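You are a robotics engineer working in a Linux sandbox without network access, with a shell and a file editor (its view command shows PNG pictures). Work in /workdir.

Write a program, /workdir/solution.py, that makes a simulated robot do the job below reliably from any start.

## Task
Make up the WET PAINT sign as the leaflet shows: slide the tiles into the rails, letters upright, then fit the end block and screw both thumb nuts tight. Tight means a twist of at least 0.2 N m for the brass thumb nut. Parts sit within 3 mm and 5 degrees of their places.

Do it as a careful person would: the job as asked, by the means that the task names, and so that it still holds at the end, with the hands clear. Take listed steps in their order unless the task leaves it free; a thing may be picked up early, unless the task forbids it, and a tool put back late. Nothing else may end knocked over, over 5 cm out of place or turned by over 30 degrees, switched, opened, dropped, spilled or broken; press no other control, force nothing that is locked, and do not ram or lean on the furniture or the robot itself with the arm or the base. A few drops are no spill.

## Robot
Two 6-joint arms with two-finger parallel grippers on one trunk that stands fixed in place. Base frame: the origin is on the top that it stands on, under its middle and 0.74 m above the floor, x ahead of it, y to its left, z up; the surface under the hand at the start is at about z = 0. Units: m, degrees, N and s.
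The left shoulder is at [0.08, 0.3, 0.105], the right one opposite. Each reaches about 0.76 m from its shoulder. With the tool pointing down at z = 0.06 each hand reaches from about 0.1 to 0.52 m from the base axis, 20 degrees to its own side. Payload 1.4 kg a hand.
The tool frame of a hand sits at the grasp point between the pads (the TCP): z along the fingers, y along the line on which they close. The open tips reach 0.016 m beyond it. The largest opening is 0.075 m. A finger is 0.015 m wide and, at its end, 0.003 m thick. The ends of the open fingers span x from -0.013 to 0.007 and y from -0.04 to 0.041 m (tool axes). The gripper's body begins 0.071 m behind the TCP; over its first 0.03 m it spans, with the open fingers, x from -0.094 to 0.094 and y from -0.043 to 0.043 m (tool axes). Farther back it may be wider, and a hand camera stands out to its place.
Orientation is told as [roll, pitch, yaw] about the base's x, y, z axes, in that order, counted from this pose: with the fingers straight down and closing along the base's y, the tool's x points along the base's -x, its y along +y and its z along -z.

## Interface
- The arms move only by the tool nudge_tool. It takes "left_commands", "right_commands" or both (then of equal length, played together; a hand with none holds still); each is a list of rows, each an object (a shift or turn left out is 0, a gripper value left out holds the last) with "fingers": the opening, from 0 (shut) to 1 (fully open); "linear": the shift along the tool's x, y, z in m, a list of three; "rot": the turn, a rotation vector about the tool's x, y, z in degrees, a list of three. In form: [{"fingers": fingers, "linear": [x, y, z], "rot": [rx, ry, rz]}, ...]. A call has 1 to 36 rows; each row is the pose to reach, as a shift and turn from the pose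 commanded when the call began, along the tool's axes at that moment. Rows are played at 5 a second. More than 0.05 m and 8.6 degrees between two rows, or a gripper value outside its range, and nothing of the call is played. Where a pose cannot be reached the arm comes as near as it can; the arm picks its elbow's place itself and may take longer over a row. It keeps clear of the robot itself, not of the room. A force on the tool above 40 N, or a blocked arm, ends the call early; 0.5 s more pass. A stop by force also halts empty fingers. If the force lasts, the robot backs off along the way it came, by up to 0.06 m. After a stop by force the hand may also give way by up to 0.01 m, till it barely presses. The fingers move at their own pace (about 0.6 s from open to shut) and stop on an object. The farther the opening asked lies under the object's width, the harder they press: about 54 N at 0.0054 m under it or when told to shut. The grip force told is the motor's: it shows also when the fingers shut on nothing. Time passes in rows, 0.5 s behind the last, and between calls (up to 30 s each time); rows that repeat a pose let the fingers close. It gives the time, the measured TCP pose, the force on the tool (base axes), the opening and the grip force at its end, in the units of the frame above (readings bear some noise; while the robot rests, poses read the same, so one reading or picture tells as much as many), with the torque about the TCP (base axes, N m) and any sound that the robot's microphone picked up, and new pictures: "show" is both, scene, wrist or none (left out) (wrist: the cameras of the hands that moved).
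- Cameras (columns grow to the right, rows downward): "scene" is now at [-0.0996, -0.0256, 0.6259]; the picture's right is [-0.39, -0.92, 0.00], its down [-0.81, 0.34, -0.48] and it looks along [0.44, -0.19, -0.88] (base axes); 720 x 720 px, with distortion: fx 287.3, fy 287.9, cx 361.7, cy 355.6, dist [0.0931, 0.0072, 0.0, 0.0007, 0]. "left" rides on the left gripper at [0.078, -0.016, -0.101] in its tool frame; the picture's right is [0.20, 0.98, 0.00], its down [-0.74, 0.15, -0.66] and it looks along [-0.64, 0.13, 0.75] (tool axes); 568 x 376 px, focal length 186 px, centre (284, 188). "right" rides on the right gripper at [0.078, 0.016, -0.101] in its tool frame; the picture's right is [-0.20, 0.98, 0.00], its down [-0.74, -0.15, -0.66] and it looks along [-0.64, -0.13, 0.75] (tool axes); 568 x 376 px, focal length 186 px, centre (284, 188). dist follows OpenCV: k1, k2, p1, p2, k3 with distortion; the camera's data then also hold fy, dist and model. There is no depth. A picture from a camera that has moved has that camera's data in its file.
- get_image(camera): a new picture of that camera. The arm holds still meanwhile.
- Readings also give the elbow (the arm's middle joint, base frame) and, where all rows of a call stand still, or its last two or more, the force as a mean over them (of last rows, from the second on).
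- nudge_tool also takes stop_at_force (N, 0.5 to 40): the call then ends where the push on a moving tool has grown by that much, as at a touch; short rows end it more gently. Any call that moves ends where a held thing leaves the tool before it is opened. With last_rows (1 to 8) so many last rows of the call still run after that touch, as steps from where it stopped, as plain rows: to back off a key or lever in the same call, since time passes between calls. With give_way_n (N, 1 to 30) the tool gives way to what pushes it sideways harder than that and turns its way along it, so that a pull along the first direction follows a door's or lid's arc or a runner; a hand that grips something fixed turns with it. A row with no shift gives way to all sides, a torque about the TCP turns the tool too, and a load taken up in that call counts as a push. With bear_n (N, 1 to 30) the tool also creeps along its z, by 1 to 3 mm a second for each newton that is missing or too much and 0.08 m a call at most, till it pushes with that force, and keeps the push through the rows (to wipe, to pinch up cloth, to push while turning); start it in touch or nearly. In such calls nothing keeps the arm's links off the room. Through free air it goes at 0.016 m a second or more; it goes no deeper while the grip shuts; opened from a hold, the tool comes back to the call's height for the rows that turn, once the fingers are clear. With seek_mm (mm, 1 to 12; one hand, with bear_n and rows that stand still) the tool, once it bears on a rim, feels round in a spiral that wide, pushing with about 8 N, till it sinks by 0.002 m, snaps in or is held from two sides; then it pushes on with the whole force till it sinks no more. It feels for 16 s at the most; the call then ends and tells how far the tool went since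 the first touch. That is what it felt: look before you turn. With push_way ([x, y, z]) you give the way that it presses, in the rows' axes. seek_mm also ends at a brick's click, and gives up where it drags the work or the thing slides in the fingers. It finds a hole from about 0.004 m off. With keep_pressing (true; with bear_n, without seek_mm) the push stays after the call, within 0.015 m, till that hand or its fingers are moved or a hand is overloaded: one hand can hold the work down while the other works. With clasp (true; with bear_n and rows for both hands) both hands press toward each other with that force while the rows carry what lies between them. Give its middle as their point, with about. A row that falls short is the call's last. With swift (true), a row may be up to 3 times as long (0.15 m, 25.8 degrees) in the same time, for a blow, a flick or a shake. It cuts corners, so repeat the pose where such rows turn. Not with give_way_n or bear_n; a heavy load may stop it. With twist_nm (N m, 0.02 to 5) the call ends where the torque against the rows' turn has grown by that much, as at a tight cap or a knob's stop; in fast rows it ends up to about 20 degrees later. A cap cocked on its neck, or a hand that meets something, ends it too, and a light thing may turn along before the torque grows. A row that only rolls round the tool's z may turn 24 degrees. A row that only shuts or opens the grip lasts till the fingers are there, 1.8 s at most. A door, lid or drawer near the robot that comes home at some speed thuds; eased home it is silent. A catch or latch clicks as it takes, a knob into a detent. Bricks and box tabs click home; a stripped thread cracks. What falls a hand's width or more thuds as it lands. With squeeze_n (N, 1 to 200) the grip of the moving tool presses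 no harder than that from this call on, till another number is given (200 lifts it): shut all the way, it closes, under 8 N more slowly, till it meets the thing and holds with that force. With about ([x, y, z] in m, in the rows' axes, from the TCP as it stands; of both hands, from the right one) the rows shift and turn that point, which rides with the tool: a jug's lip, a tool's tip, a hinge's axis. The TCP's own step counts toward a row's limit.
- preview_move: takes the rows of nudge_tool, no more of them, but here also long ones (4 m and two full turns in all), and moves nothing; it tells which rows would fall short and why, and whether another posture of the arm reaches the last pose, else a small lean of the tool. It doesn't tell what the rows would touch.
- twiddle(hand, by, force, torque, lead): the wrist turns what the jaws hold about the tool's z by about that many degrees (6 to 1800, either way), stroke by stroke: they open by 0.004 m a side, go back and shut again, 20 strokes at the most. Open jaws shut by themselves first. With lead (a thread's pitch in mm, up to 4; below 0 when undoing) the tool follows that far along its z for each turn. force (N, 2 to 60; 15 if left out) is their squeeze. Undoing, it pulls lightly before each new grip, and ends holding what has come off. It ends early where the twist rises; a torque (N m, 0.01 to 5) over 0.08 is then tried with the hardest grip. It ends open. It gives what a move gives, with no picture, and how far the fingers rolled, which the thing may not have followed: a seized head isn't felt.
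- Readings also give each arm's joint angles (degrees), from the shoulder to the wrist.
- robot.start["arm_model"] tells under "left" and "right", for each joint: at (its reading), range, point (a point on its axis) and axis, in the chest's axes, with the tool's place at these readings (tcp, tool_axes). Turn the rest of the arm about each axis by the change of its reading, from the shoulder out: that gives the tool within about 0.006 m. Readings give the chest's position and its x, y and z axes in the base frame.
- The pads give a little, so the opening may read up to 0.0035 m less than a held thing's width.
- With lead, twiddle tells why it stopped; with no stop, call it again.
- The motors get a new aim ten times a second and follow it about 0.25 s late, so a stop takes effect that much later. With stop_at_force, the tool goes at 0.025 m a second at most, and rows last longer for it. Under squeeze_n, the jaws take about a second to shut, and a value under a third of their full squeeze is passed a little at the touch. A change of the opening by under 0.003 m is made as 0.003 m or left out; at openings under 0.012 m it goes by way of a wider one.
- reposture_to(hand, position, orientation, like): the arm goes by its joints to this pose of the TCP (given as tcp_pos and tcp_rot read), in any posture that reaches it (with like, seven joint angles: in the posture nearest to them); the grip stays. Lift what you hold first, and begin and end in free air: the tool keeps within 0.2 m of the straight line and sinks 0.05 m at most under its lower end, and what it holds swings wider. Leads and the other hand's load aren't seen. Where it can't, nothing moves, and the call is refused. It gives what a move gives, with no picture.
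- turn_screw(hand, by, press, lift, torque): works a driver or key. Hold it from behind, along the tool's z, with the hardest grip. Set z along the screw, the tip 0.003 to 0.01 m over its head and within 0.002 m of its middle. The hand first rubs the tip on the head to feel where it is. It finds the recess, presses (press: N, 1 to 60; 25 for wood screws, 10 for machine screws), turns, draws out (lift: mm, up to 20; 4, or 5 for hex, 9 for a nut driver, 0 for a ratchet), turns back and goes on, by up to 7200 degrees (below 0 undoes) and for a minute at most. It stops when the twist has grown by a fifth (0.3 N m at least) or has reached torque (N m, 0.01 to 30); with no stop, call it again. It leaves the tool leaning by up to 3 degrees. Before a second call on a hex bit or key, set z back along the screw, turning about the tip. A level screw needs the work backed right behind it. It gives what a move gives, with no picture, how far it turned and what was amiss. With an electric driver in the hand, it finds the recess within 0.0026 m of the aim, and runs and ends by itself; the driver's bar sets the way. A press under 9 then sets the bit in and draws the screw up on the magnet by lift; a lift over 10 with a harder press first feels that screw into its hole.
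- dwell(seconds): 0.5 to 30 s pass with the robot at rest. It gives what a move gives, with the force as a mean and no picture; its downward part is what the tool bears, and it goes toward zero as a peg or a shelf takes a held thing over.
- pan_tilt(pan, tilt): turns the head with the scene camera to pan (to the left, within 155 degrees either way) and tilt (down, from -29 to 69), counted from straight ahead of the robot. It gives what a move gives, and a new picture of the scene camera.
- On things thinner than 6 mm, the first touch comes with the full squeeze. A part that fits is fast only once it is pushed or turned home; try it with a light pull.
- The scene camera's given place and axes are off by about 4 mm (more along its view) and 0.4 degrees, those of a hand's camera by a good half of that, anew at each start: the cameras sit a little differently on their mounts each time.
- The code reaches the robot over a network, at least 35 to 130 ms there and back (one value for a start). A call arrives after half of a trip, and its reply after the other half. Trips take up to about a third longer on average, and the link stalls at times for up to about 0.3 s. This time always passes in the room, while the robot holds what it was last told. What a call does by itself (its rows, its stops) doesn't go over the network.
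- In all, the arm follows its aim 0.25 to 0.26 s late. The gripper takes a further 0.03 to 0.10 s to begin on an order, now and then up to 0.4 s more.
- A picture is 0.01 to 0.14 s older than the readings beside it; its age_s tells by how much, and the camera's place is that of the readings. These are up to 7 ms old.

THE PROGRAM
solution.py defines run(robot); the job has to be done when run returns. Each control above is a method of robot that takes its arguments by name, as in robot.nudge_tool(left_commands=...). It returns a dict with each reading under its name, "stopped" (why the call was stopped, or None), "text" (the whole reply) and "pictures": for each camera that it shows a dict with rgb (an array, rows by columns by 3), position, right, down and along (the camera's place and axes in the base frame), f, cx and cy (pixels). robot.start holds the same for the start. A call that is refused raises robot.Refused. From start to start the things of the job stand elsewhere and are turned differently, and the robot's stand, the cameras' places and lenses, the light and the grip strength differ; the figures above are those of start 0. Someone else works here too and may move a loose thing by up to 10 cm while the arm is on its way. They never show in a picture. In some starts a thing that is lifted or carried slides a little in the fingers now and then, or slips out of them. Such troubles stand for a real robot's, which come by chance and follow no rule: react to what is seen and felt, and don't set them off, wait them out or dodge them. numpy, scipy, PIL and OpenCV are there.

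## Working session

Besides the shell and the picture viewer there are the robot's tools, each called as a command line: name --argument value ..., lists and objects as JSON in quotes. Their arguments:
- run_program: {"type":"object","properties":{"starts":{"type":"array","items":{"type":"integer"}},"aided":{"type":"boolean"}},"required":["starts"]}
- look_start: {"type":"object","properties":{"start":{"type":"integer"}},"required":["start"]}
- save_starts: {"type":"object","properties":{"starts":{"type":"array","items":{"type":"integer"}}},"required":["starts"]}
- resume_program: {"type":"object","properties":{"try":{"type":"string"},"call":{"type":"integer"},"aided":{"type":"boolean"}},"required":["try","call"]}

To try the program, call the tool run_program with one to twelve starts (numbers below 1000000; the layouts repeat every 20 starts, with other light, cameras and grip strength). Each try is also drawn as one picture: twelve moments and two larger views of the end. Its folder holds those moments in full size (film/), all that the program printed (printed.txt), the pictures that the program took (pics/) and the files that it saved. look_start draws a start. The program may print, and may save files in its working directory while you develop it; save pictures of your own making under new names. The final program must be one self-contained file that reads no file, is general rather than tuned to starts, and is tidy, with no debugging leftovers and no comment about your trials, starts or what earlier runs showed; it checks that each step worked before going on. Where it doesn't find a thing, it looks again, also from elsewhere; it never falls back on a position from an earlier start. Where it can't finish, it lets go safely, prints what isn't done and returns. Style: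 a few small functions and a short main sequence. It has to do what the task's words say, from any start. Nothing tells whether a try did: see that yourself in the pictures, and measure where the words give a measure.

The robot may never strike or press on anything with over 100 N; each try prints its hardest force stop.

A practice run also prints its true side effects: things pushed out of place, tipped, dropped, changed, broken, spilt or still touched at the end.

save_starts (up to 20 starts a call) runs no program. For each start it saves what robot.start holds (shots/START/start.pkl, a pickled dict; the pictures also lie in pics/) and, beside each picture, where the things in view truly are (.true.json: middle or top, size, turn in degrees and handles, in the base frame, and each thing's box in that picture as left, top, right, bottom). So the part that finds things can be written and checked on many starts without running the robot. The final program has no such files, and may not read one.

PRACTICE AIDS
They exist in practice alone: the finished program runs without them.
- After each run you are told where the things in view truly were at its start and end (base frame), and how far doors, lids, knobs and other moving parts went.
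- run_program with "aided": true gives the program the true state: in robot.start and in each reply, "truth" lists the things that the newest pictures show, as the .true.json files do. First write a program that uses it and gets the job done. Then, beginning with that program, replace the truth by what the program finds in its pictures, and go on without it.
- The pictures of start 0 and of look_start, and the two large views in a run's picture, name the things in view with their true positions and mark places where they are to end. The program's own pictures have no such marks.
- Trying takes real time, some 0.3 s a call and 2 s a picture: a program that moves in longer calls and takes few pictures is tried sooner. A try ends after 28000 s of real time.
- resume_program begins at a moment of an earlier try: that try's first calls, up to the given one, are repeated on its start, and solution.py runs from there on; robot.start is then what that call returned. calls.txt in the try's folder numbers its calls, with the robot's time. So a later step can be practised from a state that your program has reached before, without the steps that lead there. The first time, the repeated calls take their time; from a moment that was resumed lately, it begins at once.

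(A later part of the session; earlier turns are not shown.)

run_program --starts '[800,801,802,803,804,805,806,807,808,809]'

```text
start 800: the program ran to its end; ended at 1490 s after 834 calls; force stops 0; side effects: none; picture: runs/077_start800/film.png
truly, at the start (base frame, m): railed sign board middle [0.305, -0.224, 0.019], turned 41.0 degrees; diamond tile middle [0.434, 0.081, 0.011], turned -88.0 degrees; letter w tile middle [0.465, -0.526, 0.011], turned -97.0 degrees; letter e tile middle [0.345, 0.169, 0.011], turned -88.0 degrees; letter t tile middle [0.262, 0.076, 0.011], turned -88.0 degrees; diamond tile middle [0.371, -0.59, 0.011], turned -97.0 degrees; letter p tile middle [0.259, 0.166, 0.011], turned -88.0 degrees; letter a tile middle [0.457, -0.6, 0.011], turned -97.0 degrees; letter i tile middle [0.431, 0.171, 0.011], turned -88.0 degrees; letter n tile middle [0.348, 0.079, 0.011], turned -88.0 degrees; letter t tile middle [0.38, -0.516, 0.011], turned -97.0 degrees; end block middle [0.392, -0.67, 0.01], turned -97.0 degrees; brass thumb nut middle [0.106, -0.461, 0.007], turned -152.0 degrees; brass thumb nut middle [0.257, -0.564, 0.011], turned -47.0 degrees; tile tray middle [0.346, 0.124, 0.007], turned -88.0 degrees; end block tray middle [0.371, -0.593, 0.007], turned -97.0 degrees
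truly, at the end (base frame, m): railed sign board middle [0.305, -0.223, 0.019], turned 41.0 degrees; diamond tile middle [0.214, -0.254, 0.021], turned 41.0 degrees; letter w tile middle [0.247, -0.225, 0.021], turned 41.0 degrees; letter e tile middle [0.28, -0.196, 0.021], turned 41.0 degrees; letter t tile middle [0.313, -0.168, 0.021], turned 41.0 degrees; diamond tile middle [0.347, -0.139, 0.021], turned 41.0 degrees; letter p tile middle [0.261, -0.309, 0.021], turned 41.0 degrees; letter a tile middle [0.294, -0.28, 0.021], turned 41.0 degrees; letter i tile middle [0.327, -0.251, 0.021], turned 41.0 degrees; letter n tile middle [0.36, -0.222, 0.021], turned 41.0 degrees; letter t tile middle [0.394, -0.194, 0.021], turned 41.0 degrees; end block middle [0.408, -0.135, 0.02], turned -139.0 degrees; brass thumb nut middle [0.456, -0.191, 0.033], turned 38.0 degrees; brass thumb nut middle [0.36, -0.078, 0.033], turned -66.0 degrees; end block tray middle [0.371, -0.593, 0.007], turned -97.0 degrees; orange t-shirt middle [0.297, -0.84, 0.035], its own corners (two of the hem, then the upper outer ends) [[0.216, -0.835, 0.002], [0.292, -0.817, 0.001], [0.313, -0.938, 0.001], [0.236, -0.767, 0.003]], the middle of its top edge [0.389, -0.893, 0.002], 17% lying open
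tile 5 of PAINT: the right hand does not get to its place
The sign is made up.

start 801: the program ran to its end; ended at 1621 s after 856 calls; force stops 0; side effects: none; picture: runs/077_start801/film.png
truly, at the start (base frame, m): railed sign board middle [0.308, -0.21, 0.019], turned 116.0 degrees; diamond tile middle [0.452, 0.074, 0.011], turned -91.0 degrees; letter w tile middle [0.451, -0.458, 0.011], turned -90.0 degrees; letter e tile middle [0.368, 0.166, 0.011], turned -91.0 degrees; letter t tile middle [0.28, 0.077, 0.011], turned -91.0 degrees; diamond tile middle [0.365, -0.534, 0.011], turned -90.0 degrees; letter p tile middle [0.282, 0.167, 0.011], turned -91.0 degrees; letter a tile middle [0.451, -0.533, 0.011], turned -90.0 degrees; letter i tile middle [0.454, 0.164, 0.011], turned -91.0 degrees; letter n tile middle [0.366, 0.076, 0.011], turned -91.0 degrees; letter t tile middle [0.365, -0.459, 0.011], turned -90.0 degrees; end block middle [0.395, -0.611, 0.01], turned -90.0 degrees; brass thumb nut middle [0.299, -0.514, 0.011], turned -6.0 degrees; brass thumb nut middle [0.123, -0.431, 0.007], turned 46.0 degrees; end block tray middle [0.365, -0.537, 0.007], turned -90.0 degrees; tile tray middle [0.367, 0.121, 0.007], turned -91.0 degrees
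truly, at the end (base frame, m): railed sign board middle [0.307, -0.21, 0.019], turned 116.0 degrees; diamond tile middle [0.315, -0.305, 0.021], turned 116.0 degrees; letter w tile middle [0.295, -0.266, 0.021], turned 116.0 degrees; letter e tile middle [0.275, -0.227, 0.021], turned 116.0 degrees; letter t tile middle [0.256, -0.187, 0.021], turned 116.0 degrees; diamond tile middle [0.236, -0.148, 0.021], turned 116.0 degrees; letter p tile middle [0.379, -0.273, 0.021], turned 116.0 degrees; letter a tile middle [0.359, -0.234, 0.021], turned 116.0 degrees; letter i tile middle [0.34, -0.195, 0.021], turned 116.0 degrees; letter n tile middle [0.32, -0.155, 0.021], turned 116.0 degrees; letter t tile middle [0.301, -0.116, 0.021], turned 116.0 degrees; end block middle [0.246, -0.088, 0.02], turned -63.0 degrees; brass thumb nut middle [0.181, -0.12, 0.033], turned -69.0 degrees; brass thumb nut middle [0.313, -0.054, 0.033], turned -50.0 degrees; end block tray middle [0.365, -0.537, 0.007], turned -90.0 degrees; orange t-shirt middle [0.297, -0.84, 0.035], its own corners (two of the hem, then the upper outer ends) [[0.216, -0.835, 0.002], [0.292, -0.817, 0.001], [0.313, -0.938, 0.001], [0.236, -0.767, 0.003]], the middle of its top edge [0.389, -0.893, 0.002], 17% lying open
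tile 3 of *WET*: the E has been moved
The sign is made up.

start 802: the program ran to its end; ended at 1528 s after 945 calls; force stops 0; side effects: none; picture: runs/077_start802/film.png
truly, at the start (base frame, m): railed sign board middle [0.362, -0.144, 0.019], turned -104.0 degrees; diamond tile middle [0.45, 0.154, 0.011], turned -95.0 degrees; letter w tile middle [0.396, -0.449, 0.011], turned -76.0 degrees; letter e tile middle [0.371, 0.251, 0.011], turned -95.0 degrees; letter t tile middle [0.278, 0.169, 0.011], turned -95.0 degrees; diamond tile middle [0.331, -0.543, 0.011], turned -76.0 degrees; letter p tile middle [0.286, 0.258, 0.011], turned -95.0 degrees; letter a tile middle [0.414, -0.521, 0.011], turned -76.0 degrees; letter i tile middle [0.457, 0.244, 0.011], turned -95.0 degrees; letter n tile middle [0.364, 0.162, 0.011], turned -95.0 degrees; letter t tile middle [0.312, -0.47, 0.011], turned -76.0 degrees; end block middle [0.379, -0.61, 0.01], turned -76.0 degrees; brass thumb nut middle [0.27, -0.362, 0.007], turned -42.0 degrees; brass thumb nut middle [0.144, -0.313, 0.007], turned -163.0 degrees; tile tray middle [0.368, 0.206, 0.007], turned -95.0 degrees; end block tray middle [0.332, -0.546, 0.007], turned -76.0 degrees
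truly, at the end (base frame, m): railed sign board middle [0.362, -0.143, 0.019], turned -104.0 degrees; diamond tile middle [0.376, -0.237, 0.021], turned -104.0 degrees; letter w tile middle [0.408, -0.109, 0.021], turned -104.0 degrees; letter e tile middle [0.397, -0.151, 0.021], turned -104.0 degrees; letter t tile middle [0.306, -0.219, 0.021], turned -104.0 degrees; diamond tile middle [0.419, -0.066, 0.021], turned -104.0 degrees; letter p tile middle [0.348, -0.048, 0.021], turned -104.0 degrees; letter a tile middle [0.338, -0.091, 0.021], turned -104.0 degrees; letter i tile middle [0.327, -0.134, 0.021], turned -104.0 degrees; letter n tile middle [0.317, -0.176, 0.021], turned -104.0 degrees; letter t tile middle [0.387, -0.194, 0.021], turned -104.0 degrees; end block middle [0.329, -0.276, 0.02], turned -104.0 degrees; brass thumb nut middle [0.401, -0.294, 0.033], turned 3.0 degrees; brass thumb nut middle [0.258, -0.258, 0.033], turned -134.0 degrees; end block tray middle [0.332, -0.546, 0.007], turned -76.0 degrees; orange t-shirt middle [0.297, -0.79, 0.035], its own corners (two of the hem, then the upper outer ends) [[0.216, -0.785, 0.002], [0.292, -0.767, 0.001], [0.313, -0.888, 0.001], [0.236, -0.717, 0.003]], the middle of its top edge [0.389, -0.843, 0.002], 17% lying open
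The sign is made up.

start 803: the program ran to its end; ended at 1510 s after 1017 calls; force stops 0; side effects: none; picture: runs/077_start803/film.png
truly, at the start (base frame, m): railed sign board middle [0.3, 0.074, 0.019], turned -148.0 degrees; diamond tile middle [0.424, 0.416, 0.011], turned -88.0 degrees; letter w tile middle [0.46, -0.195, 0.011], turned -81.0 degrees; letter e tile middle [0.335, 0.503, 0.011], turned -88.0 degrees; letter t tile middle [0.252, 0.411, 0.011], turned -88.0 degrees; diamond tile middle [0.387, -0.282, 0.011], turned -81.0 degrees; letter p tile middle [0.249, 0.501, 0.011], turned -88.0 degrees; letter a tile middle [0.472, -0.269, 0.011], turned -81.0 degrees; letter i tile middle [0.421, 0.506, 0.011], turned -88.0 degrees; letter n tile middle [0.338, 0.413, 0.011], turned -88.0 degrees; letter t tile middle [0.375, -0.208, 0.011], turned -81.0 degrees; end block middle [0.428, -0.354, 0.01], turned -81.0 degrees; brass thumb nut middle [0.253, -0.116, 0.007], turned 81.0 degrees; brass thumb nut middle [0.069, -0.171, 0.007], turned -136.0 degrees; end block tray middle [0.387, -0.285, 0.007], turned -81.0 degrees; tile tray middle [0.336, 0.458, 0.007], turned -88.0 degrees
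truly, at the end (base frame, m): railed sign board middle [0.3, 0.075, 0.019], turned -149.0 degrees; diamond tile middle [0.244, -0.001, 0.021], turned -149.0 degrees; letter w tile middle [0.357, 0.067, 0.021], turned -149.0 degrees; letter e tile middle [0.319, 0.045, 0.021], turned -149.0 degrees; letter t tile middle [0.206, 0.061, 0.021], turned -149.0 degrees; diamond tile middle [0.394, 0.09, 0.021], turned -149.0 degrees; letter p tile middle [0.357, 0.152, 0.021], turned -149.0 degrees; letter a tile middle [0.319, 0.129, 0.021], turned -149.0 degrees; letter i tile middle [0.282, 0.106, 0.021], turned -149.0 degrees; letter n tile middle [0.244, 0.083, 0.021], turned -149.0 degrees; letter t tile middle [0.281, 0.022, 0.021], turned -149.0 degrees; end block middle [0.183, 0.004, 0.02], turned 31.0 degrees; brass thumb nut middle [0.221, -0.059, 0.033], turned 67.0 degrees; brass thumb nut middle [0.144, 0.067, 0.033], turned -135.0 degrees; orange t-shirt middle [0.297, -0.54, 0.035], its own corners (two of the hem, then the upper outer ends) [[0.216, -0.535, 0.002], [0.292, -0.517, 0.001], [0.313, -0.638, 0.001], [0.236, -0.467, 0.003]], the middle of its top edge [0.389, -0.593, 0.002], 17% lying open; tile tray middle [0.336, 0.458, 0.007], turned -88.0 degrees
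The sign is made up.

start 804: the program ran to its end; ended at 1915 s after 1101 calls; force stops 0; side effects: none; picture: runs/077_start804/film.png
truly, at the start (base frame, m): railed sign board middle [0.393, -0.105, 0.019], turned 87.0 degrees; diamond tile middle [0.418, 0.169, 0.011], turned -85.0 degrees; letter w tile middle [0.438, -0.38, 0.011], turned -89.0 degrees; letter e tile middle [0.325, 0.252, 0.011], turned -85.0 degrees; letter t tile middle [0.247, 0.155, 0.011], turned -85.0 degrees; diamond tile middle [0.354, -0.457, 0.011], turned -89.0 degrees; letter p tile middle [0.239, 0.244, 0.011], turned -85.0 degrees; letter a tile middle [0.44, -0.455, 0.011], turned -89.0 degrees; letter i tile middle [0.411, 0.259, 0.011], turned -85.0 degrees; letter n tile middle [0.333, 0.162, 0.011], turned -85.0 degrees; letter t tile middle [0.352, -0.382, 0.011], turned -89.0 degrees; end block middle [0.386, -0.533, 0.01], turned -89.0 degrees; brass thumb nut middle [0.247, -0.275, 0.007], turned -129.0 degrees; tile tray middle [0.329, 0.207, 0.007], turned -85.0 degrees; end block tray middle [0.354, -0.46, 0.007], turned -89.0 degrees; wet paint sign leaflet middle [0.623, -0.082, 0.133], turned -90.0 degrees
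truly, at the end (base frame, m): railed sign board middle [0.392, -0.102, 0.019], turned 88.0 degrees; diamond tile middle [0.352, -0.19, 0.021], turned 88.0 degrees; letter w tile middle [0.354, -0.146, 0.021], turned 88.0 degrees; letter e tile middle [0.356, -0.102, 0.021], turned 88.0 degrees; letter t tile middle [0.358, -0.058, 0.021], turned 88.0 degrees; diamond tile middle [0.359, -0.014, 0.021], turned 88.0 degrees; letter p tile middle [0.424, -0.192, 0.021], turned 88.0 degrees; letter a tile middle [0.426, -0.148, 0.021], turned 88.0 degrees; letter i tile middle [0.428, -0.104, 0.021], turned 88.0 degrees; letter n tile middle [0.43, -0.06, 0.021], turned 88.0 degrees; letter t tile middle [0.431, -0.016, 0.021], turned 88.0 degrees; end block middle [0.397, 0.035, 0.02], turned -92.0 degrees; brass thumb nut middle [0.324, 0.037, 0.033], turned -169.0 degrees; brass thumb nut middle [0.471, 0.031, 0.033], turned -85.0 degrees; orange t-shirt middle [0.297, -0.74, 0.035], its own corners (two of the hem, then the upper outer ends) [[0.216, -0.735, 0.002], [0.292, -0.717, 0.001], [0.313, -0.838, 0.001], [0.236, -0.667, 0.003]], the middle of its top edge [0.389, -0.793, 0.002], 17% lying open; end block tray middle [0.354, -0.46, 0.007], turned -89.0 degrees
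The sign is made up.

start 805: the program ran to its end; ended at 1595 s after 925 calls; force stops 0; side effects: none; picture: runs/077_start805/film.png
truly, at the start (base frame, m): railed sign board middle [0.32, -0.156, 0.019], turned -94.0 degrees; diamond tile middle [0.423, 0.16, 0.011], turned -88.0 degrees; letter w tile middle [0.469, -0.461, 0.011], turned -87.0 degrees; letter e tile middle [0.334, 0.247, 0.011], turned -88.0 degrees; letter t tile middle [0.251, 0.153, 0.011], turned -88.0 degrees; diamond tile middle [0.387, -0.54, 0.011], turned -87.0 degrees; letter p tile middle [0.248, 0.243, 0.011], turned -88.0 degrees; letter a tile middle [0.473, -0.535, 0.011], turned -87.0 degrees; letter i tile middle [0.419, 0.25, 0.011], turned -88.0 degrees; letter n tile middle [0.337, 0.157, 0.011], turned -88.0 degrees; letter t tile middle [0.383, -0.465, 0.011], turned -87.0 degrees; end block middle [0.42, -0.615, 0.01], turned -87.0 degrees; brass thumb nut middle [0.302, -0.492, 0.011], turned 51.0 degrees; brass thumb nut middle [0.307, -0.357, 0.007], turned -93.0 degrees; tile tray middle [0.335, 0.202, 0.007], turned -88.0 degrees; end block tray middle [0.387, -0.543, 0.007], turned -87.0 degrees
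truly, at the end (base frame, m): railed sign board middle [0.324, -0.153, 0.019], turned -93.0 degrees; diamond tile middle [0.356, -0.242, 0.021], turned -93.0 degrees; letter w tile middle [0.362, -0.11, 0.021], turned -93.0 degrees; letter e tile middle [0.36, -0.154, 0.021], turned -93.0 degrees; letter t tile middle [0.284, -0.239, 0.021], turned -93.0 degrees; diamond tile middle [0.364, -0.066, 0.021], turned -93.0 degrees; letter p tile middle [0.292, -0.063, 0.021], turned -93.0 degrees; letter a tile middle [0.29, -0.107, 0.021], turned -93.0 degrees; letter i tile middle [0.288, -0.151, 0.021], turned -93.0 degrees; letter n tile middle [0.286, -0.195, 0.021], turned -93.0 degrees; letter t tile middle [0.358, -0.198, 0.021], turned -93.0 degrees; end block middle [0.317, -0.29, 0.02], turned -93.0 degrees; brass thumb nut middle [0.243, -0.286, 0.033], turned 101.0 degrees; brass thumb nut middle [0.391, -0.293, 0.033], turned -36.0 degrees; orange t-shirt middle [0.297, -0.79, 0.035], its own corners (two of the hem, then the upper outer ends) [[0.216, -0.785, 0.002], [0.292, -0.767, 0.001], [0.313, -0.888, 0.001], [0.236, -0.717, 0.003]], the middle of its top edge [0.389, -0.843, 0.002], 17% lying open; end block tray middle [0.387, -0.543, 0.007], turned -87.0 degrees
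a thumb nut: the nut sits badly in the hand
The sign is made up.

start 806: the program ran to its end; ended at 1522 s after 857 calls; force stops 0; side effects: none; picture: runs/077_start806/film.png
truly, at the start (base frame, m): railed sign board middle [0.333, -0.097, 0.019], turned -81.0 degrees; diamond tile middle [0.449, 0.19, 0.011], turned -100.0 degrees; letter w tile middle [0.484, -0.4, 0.011], turned -89.0 degrees; letter e tile middle [0.38, 0.294, 0.011], turned -100.0 degrees; letter t tile middle [0.28, 0.221, 0.011], turned -100.0 degrees; diamond tile middle [0.399, -0.477, 0.011], turned -89.0 degrees; letter p tile middle [0.296, 0.309, 0.011], turned -100.0 degrees; letter a tile middle [0.485, -0.475, 0.011], turned -89.0 degrees; letter i tile middle [0.465, 0.279, 0.011], turned -100.0 degrees; letter n tile middle [0.364, 0.205, 0.011], turned -100.0 degrees; letter t tile middle [0.398, -0.402, 0.011], turned -89.0 degrees; end block middle [0.431, -0.553, 0.01], turned -89.0 degrees; brass thumb nut middle [0.233, -0.313, 0.007], turned 47.0 degrees; brass thumb nut middle [0.286, -0.418, 0.011], turned 158.0 degrees; tile tray middle [0.372, 0.25, 0.007], turned -100.0 degrees; end block tray middle [0.399, -0.48, 0.007], turned -89.0 degrees
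truly, at the end (base frame, m): railed sign board middle [0.333, -0.096, 0.019], turned -81.0 degrees; diamond tile middle [0.383, -0.177, 0.021], turned -81.0 degrees; letter w tile middle [0.362, -0.046, 0.021], turned -81.0 degrees; letter e tile middle [0.369, -0.09, 0.021], turned -81.0 degrees; letter t tile middle [0.312, -0.188, 0.021], turned -81.0 degrees; diamond tile middle [0.355, -0.003, 0.021], turned -81.0 degrees; letter p tile middle [0.284, -0.014, 0.021], turned -81.0 degrees; letter a tile middle [0.291, -0.058, 0.021], turned -81.0 degrees; letter i tile middle [0.298, -0.101, 0.021], turned -81.0 degrees; letter n tile middle [0.305, -0.145, 0.021], turned -81.0 degrees; letter t tile middle [0.376, -0.133, 0.021], turned -81.0 degrees; end block middle [0.355, -0.232, 0.02], turned -81.0 degrees; brass thumb nut middle [0.428, -0.219, 0.033], turned 111.0 degrees; brass thumb nut middle [0.282, -0.243, 0.033], turned -133.0 degrees; orange t-shirt middle [0.297, -0.74, 0.035], its own corners (two of the hem, then the upper outer ends) [[0.216, -0.735, 0.002], [0.292, -0.717, 0.001], [0.313, -0.838, 0.001], [0.236, -0.667, 0.003]], the middle of its top edge [0.389, -0.793, 0.002], 17% lying open; end block tray middle [0.399, -0.48, 0.007], turned -89.0 degrees
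The sign is made up.

start 807: the program ran to its end; ended at 1679 s after 939 calls; force stops 0; side effects: none; picture: runs/077_start807/film.png
truly, at the start (base frame, m): railed sign board middle [0.253, -0.006, 0.019], turned -161.0 degrees; diamond tile middle [0.35, 0.264, 0.011], turned -94.0 degrees; letter w tile middle [0.378, -0.375, 0.011], turned -95.0 degrees; letter e tile middle [0.27, 0.359, 0.011], turned -94.0 degrees; letter t tile middle [0.179, 0.275, 0.011], turned -94.0 degrees; diamond tile middle [0.286, -0.442, 0.011], turned -95.0 degrees; letter p tile middle [0.184, 0.365, 0.011], turned -94.0 degrees; letter a tile middle [0.371, -0.449, 0.011], turned -95.0 degrees; letter i tile middle [0.356, 0.354, 0.011], turned -94.0 degrees; letter n tile middle [0.264, 0.27, 0.011], turned -94.0 degrees; letter t tile middle [0.293, -0.367, 0.011], turned -95.0 degrees; end block middle [0.309, -0.521, 0.01], turned -95.0 degrees; brass thumb nut middle [0.206, -0.232, 0.007], turned -95.0 degrees; tile tray middle [0.267, 0.314, 0.007], turned -94.0 degrees; wet paint sign leaflet middle [0.554, -0.183, 0.133], turned -91.0 degrees; end block tray middle [0.286, -0.445, 0.007], turned -95.0 degrees
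truly, at the end (base frame, m): railed sign board middle [0.253, -0.005, 0.019], turned -162.0 degrees; diamond tile middle [0.349, -0.012, 0.021], turned -162.0 degrees; letter w tile middle [0.307, -0.026, 0.021], turned -162.0 degrees; letter e tile middle [0.265, -0.039, 0.021], turned -162.0 degrees; letter t tile middle [0.223, -0.053, 0.021], turned -162.0 degrees; diamond tile middle [0.181, -0.067, 0.021], turned -162.0 degrees; letter p tile middle [0.326, 0.056, 0.021], turned -162.0 degrees; letter a tile middle [0.284, 0.043, 0.021], turned -162.0 degrees; letter i tile middle [0.242, 0.029, 0.021], turned -162.0 degrees; letter n tile middle [0.201, 0.015, 0.021], turned -162.0 degrees; letter t tile middle [0.159, 0.002, 0.021], turned -162.0 degrees; end block middle [0.123, -0.048, 0.02], turned 18.0 degrees; brass thumb nut middle [0.1, 0.022, 0.033], turned -44.0 degrees; brass thumb nut middle [0.146, -0.118, 0.033], turned -105.0 degrees; orange t-shirt middle [0.247, -0.69, 0.035], its own corners (two of the hem, then the upper outer ends) [[0.166, -0.685, 0.002], [0.242, -0.667, 0.001], [0.263, -0.788, 0.001], [0.186, -0.617, 0.003]], the middle of its top edge [0.339, -0.743, 0.002], 17% lying open; end block tray middle [0.286, -0.445, 0.007], turned -95.0 degrees
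The sign is made up.

start 808: the program ran to its end; ended at 1479 s after 829 calls; force stops 0; side effects: none; picture: runs/077_start808/film.png
truly, at the start (base frame, m): railed sign board middle [0.262, -0.098, 0.019], turned 174.0 degrees; diamond tile middle [0.426, 0.102, 0.011], turned -93.0 degrees; letter w tile middle [0.401, -0.38, 0.011], turned -86.0 degrees; letter e tile middle [0.344, 0.196, 0.011], turned -93.0 degrees; letter t tile middle [0.254, 0.11, 0.011], turned -93.0 degrees; diamond tile middle [0.32, -0.461, 0.011], turned -86.0 degrees; letter p tile middle [0.258, 0.2, 0.011], turned -93.0 degrees; letter a tile middle [0.406, -0.455, 0.011], turned -86.0 degrees; letter i tile middle [0.43, 0.192, 0.011], turned -93.0 degrees; letter n tile middle [0.34, 0.106, 0.011], turned -93.0 degrees; letter t tile middle [0.315, -0.386, 0.011], turned -86.0 degrees; end block middle [0.355, -0.536, 0.01], turned -86.0 degrees; brass thumb nut middle [0.211, -0.399, 0.011], turned 118.0 degrees; brass thumb nut middle [0.23, -0.47, 0.011], turned 94.0 degrees; end block tray middle [0.32, -0.464, 0.007], turned -86.0 degrees; tile tray middle [0.342, 0.151, 0.007], turned -93.0 degrees
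truly, at the end (base frame, m): railed sign board middle [0.261, -0.098, 0.019], turned 175.0 degrees; diamond tile middle [0.346, -0.143, 0.021], turned 174.0 degrees; letter w tile middle [0.303, -0.138, 0.021], turned 174.0 degrees; letter e tile middle [0.259, -0.134, 0.021], turned 174.0 degrees; letter t tile middle [0.215, -0.13, 0.021], turned 174.0 degrees; diamond tile middle [0.171, -0.126, 0.021], turned 174.0 degrees; letter p tile middle [0.353, -0.071, 0.021], turned 175.0 degrees; letter a tile middle [0.309, -0.067, 0.021], turned 175.0 degrees; letter i tile middle [0.266, -0.063, 0.021], turned 175.0 degrees; letter n tile middle [0.222, -0.059, 0.021], turned 175.0 degrees; letter t tile middle [0.178, -0.055, 0.021], turned 175.0 degrees; end block middle [0.125, -0.086, 0.02], turned -5.0 degrees; brass thumb nut middle [0.118, -0.159, 0.033], turned 85.0 degrees; brass thumb nut middle [0.132, -0.012, 0.033], turned 58.0 degrees; orange t-shirt middle [0.297, -0.74, 0.035], its own corners (two of the hem, then the upper outer ends) [[0.216, -0.735, 0.002], [0.292, -0.717, 0.001], [0.313, -0.838, 0.001], [0.236, -0.667, 0.003]], the middle of its top edge [0.389, -0.793, 0.002], 17% lying open; end block tray middle [0.32, -0.464, 0.007], turned -86.0 degrees
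The sign is made up.

start 809: the program ran to its end; ended at 2058 s after 1054 calls; force stops 0; side effects: none; picture: runs/077_start809/film.png
truly, at the start (base frame, m): railed sign board middle [0.279, 0.121, 0.019], turned -5.0 degrees; diamond tile middle [0.437, 0.405, 0.011], turned -81.0 degrees; letter w tile middle [0.465, -0.187, 0.011], turned -85.0 degrees; letter e tile middle [0.338, 0.481, 0.011], turned -81.0 degrees; letter t tile middle [0.267, 0.379, 0.011], turned -81.0 degrees; diamond tile middle [0.386, -0.269, 0.011], turned -85.0 degrees; letter p tile middle [0.253, 0.467, 0.011], turned -81.0 degrees; letter a tile middle [0.471, -0.262, 0.011], turned -85.0 degrees; letter i tile middle [0.423, 0.494, 0.011], turned -81.0 degrees; letter n tile middle [0.352, 0.392, 0.011], turned -81.0 degrees; letter t tile middle [0.38, -0.194, 0.011], turned -85.0 degrees; end block middle [0.421, -0.343, 0.01], turned -85.0 degrees; brass thumb nut middle [0.267, -0.191, 0.011], turned -125.0 degrees; brass thumb nut middle [0.12, -0.132, 0.007], turned -35.0 degrees; end block tray middle [0.386, -0.272, 0.007], turned -85.0 degrees; tile tray middle [0.345, 0.436, 0.007], turned -81.0 degrees
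truly, at the end (base frame, m): railed sign board middle [0.28, 0.121, 0.019], turned -5.0 degrees; diamond tile middle [0.195, 0.164, 0.021], turned -5.0 degrees; letter w tile middle [0.238, 0.16, 0.021], turned -5.0 degrees; letter e tile middle [0.282, 0.157, 0.021], turned -5.0 degrees; letter t tile middle [0.364, 0.078, 0.021], turned -5.0 degrees; diamond tile middle [0.37, 0.15, 0.021], turned -5.0 degrees; letter p tile middle [0.189, 0.093, 0.021], turned -5.0 degrees; letter a tile middle [0.233, 0.089, 0.021], turned -5.0 degrees; letter i tile middle [0.276, 0.086, 0.021], turned -5.0 degrees; letter n tile middle [0.32, 0.081, 0.021], turned -5.0 degrees; letter t tile middle [0.326, 0.153, 0.021], turned -5.0 degrees; end block middle [0.416, 0.11, 0.02], turned -5.0 degrees; brass thumb nut middle [0.422, 0.184, 0.033], turned 19.0 degrees; brass thumb nut middle [0.41, 0.036, 0.033], turned -19.0 degrees; orange t-shirt middle [0.297, -0.54, 0.035], its own corners (two of the hem, then the upper outer ends) [[0.216, -0.535, 0.002], [0.292, -0.517, 0.001], [0.313, -0.638, 0.001], [0.236, -0.467, 0.003]], the middle of its top edge [0.389, -0.593, 0.002], 17% lying open; tile tray middle [0.345, 0.436, 0.007], turned -81.0 degrees
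a thumb nut: a part slipped out of the left hand
a thumb nut: the nut had fallen over
a thumb nut: the nut had fallen over
The sign is made up.
```

```bash
cd /workdir && python3 dev/t_leaf.py 077; ls runs/077_start809; cat runs/077_start809/printed.txt | tail -12; ls dev tmp | head -150
```

```text
077 800*:1.00(0,0) 801*:1.00(0,0) 802:1.00(0,0) 803:1.00(0,0) 804:1.00(0,0) 805*:1.00(0,0) 806:1.00(0,0) 807:1.00(0,0) 808:1.00(0,0) 809:0.99(0,-1)
calls.txt
film
film.png
pics
printed.txt
solution.py
a thumb nut: a part slipped out of the left hand
a thumb nut: the nut had fallen over
a thumb nut: the nut had fallen over
The sign is made up.
dev:
D.pkl
D2.pkl
armfit.py
ba.py
bias.py
d.txt
data.py
feel.py
fric.py
fric2.py
geom.py
heldstat.py
kin.py
leaf2.py
leaf3.py
leaf4.py
leaf_fit.py
lib.py
mk_syn.py
rect.py
t1.py
t_back.py
t_blk.py
t_block.py
t_cam.py
t_cand.py
t_col.py
t_crop.py
t_ekf.py
t_find.py
t_finger.py
t_glare.py
t_ik.py
t_leaf.py
t_leaf2.py
t_leaf3.py
t_lens.py
t_lens2.py
t_lies.py
t_model.py
t_model2.py
t_nut.py
t_nut2.py
t_onboard.py
t_path.py
t_plan.py
t_reg.py
t_rim.py
t_rough.py
t_rough2.py
t_screw.py
t_screw2.py
t_shade.py
t_stand.py
vis.py

tmp:
a.png
a.txt
b.png
b.txt
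c.py
cams.py
chart.py
crop.py
final_v10.py
final_v8.py
final_v9.py
hb.py
hw.py
l.png
lay.py
leaf_pose.pkl
leaf_runs.pkl
m.py
m0.png
m1.png
mont.py
nuts.pkl
o.py
p_new.txt
p_old.txt
plan_new.txt
plan_old.txt
pnp.py
q.sh
r0.txt
r1.txt
r116.pkl
rough.pkl
s.sh
sil.py
t_meet.py
tab.py
v.png
v.py
v1.png
v3.py
```

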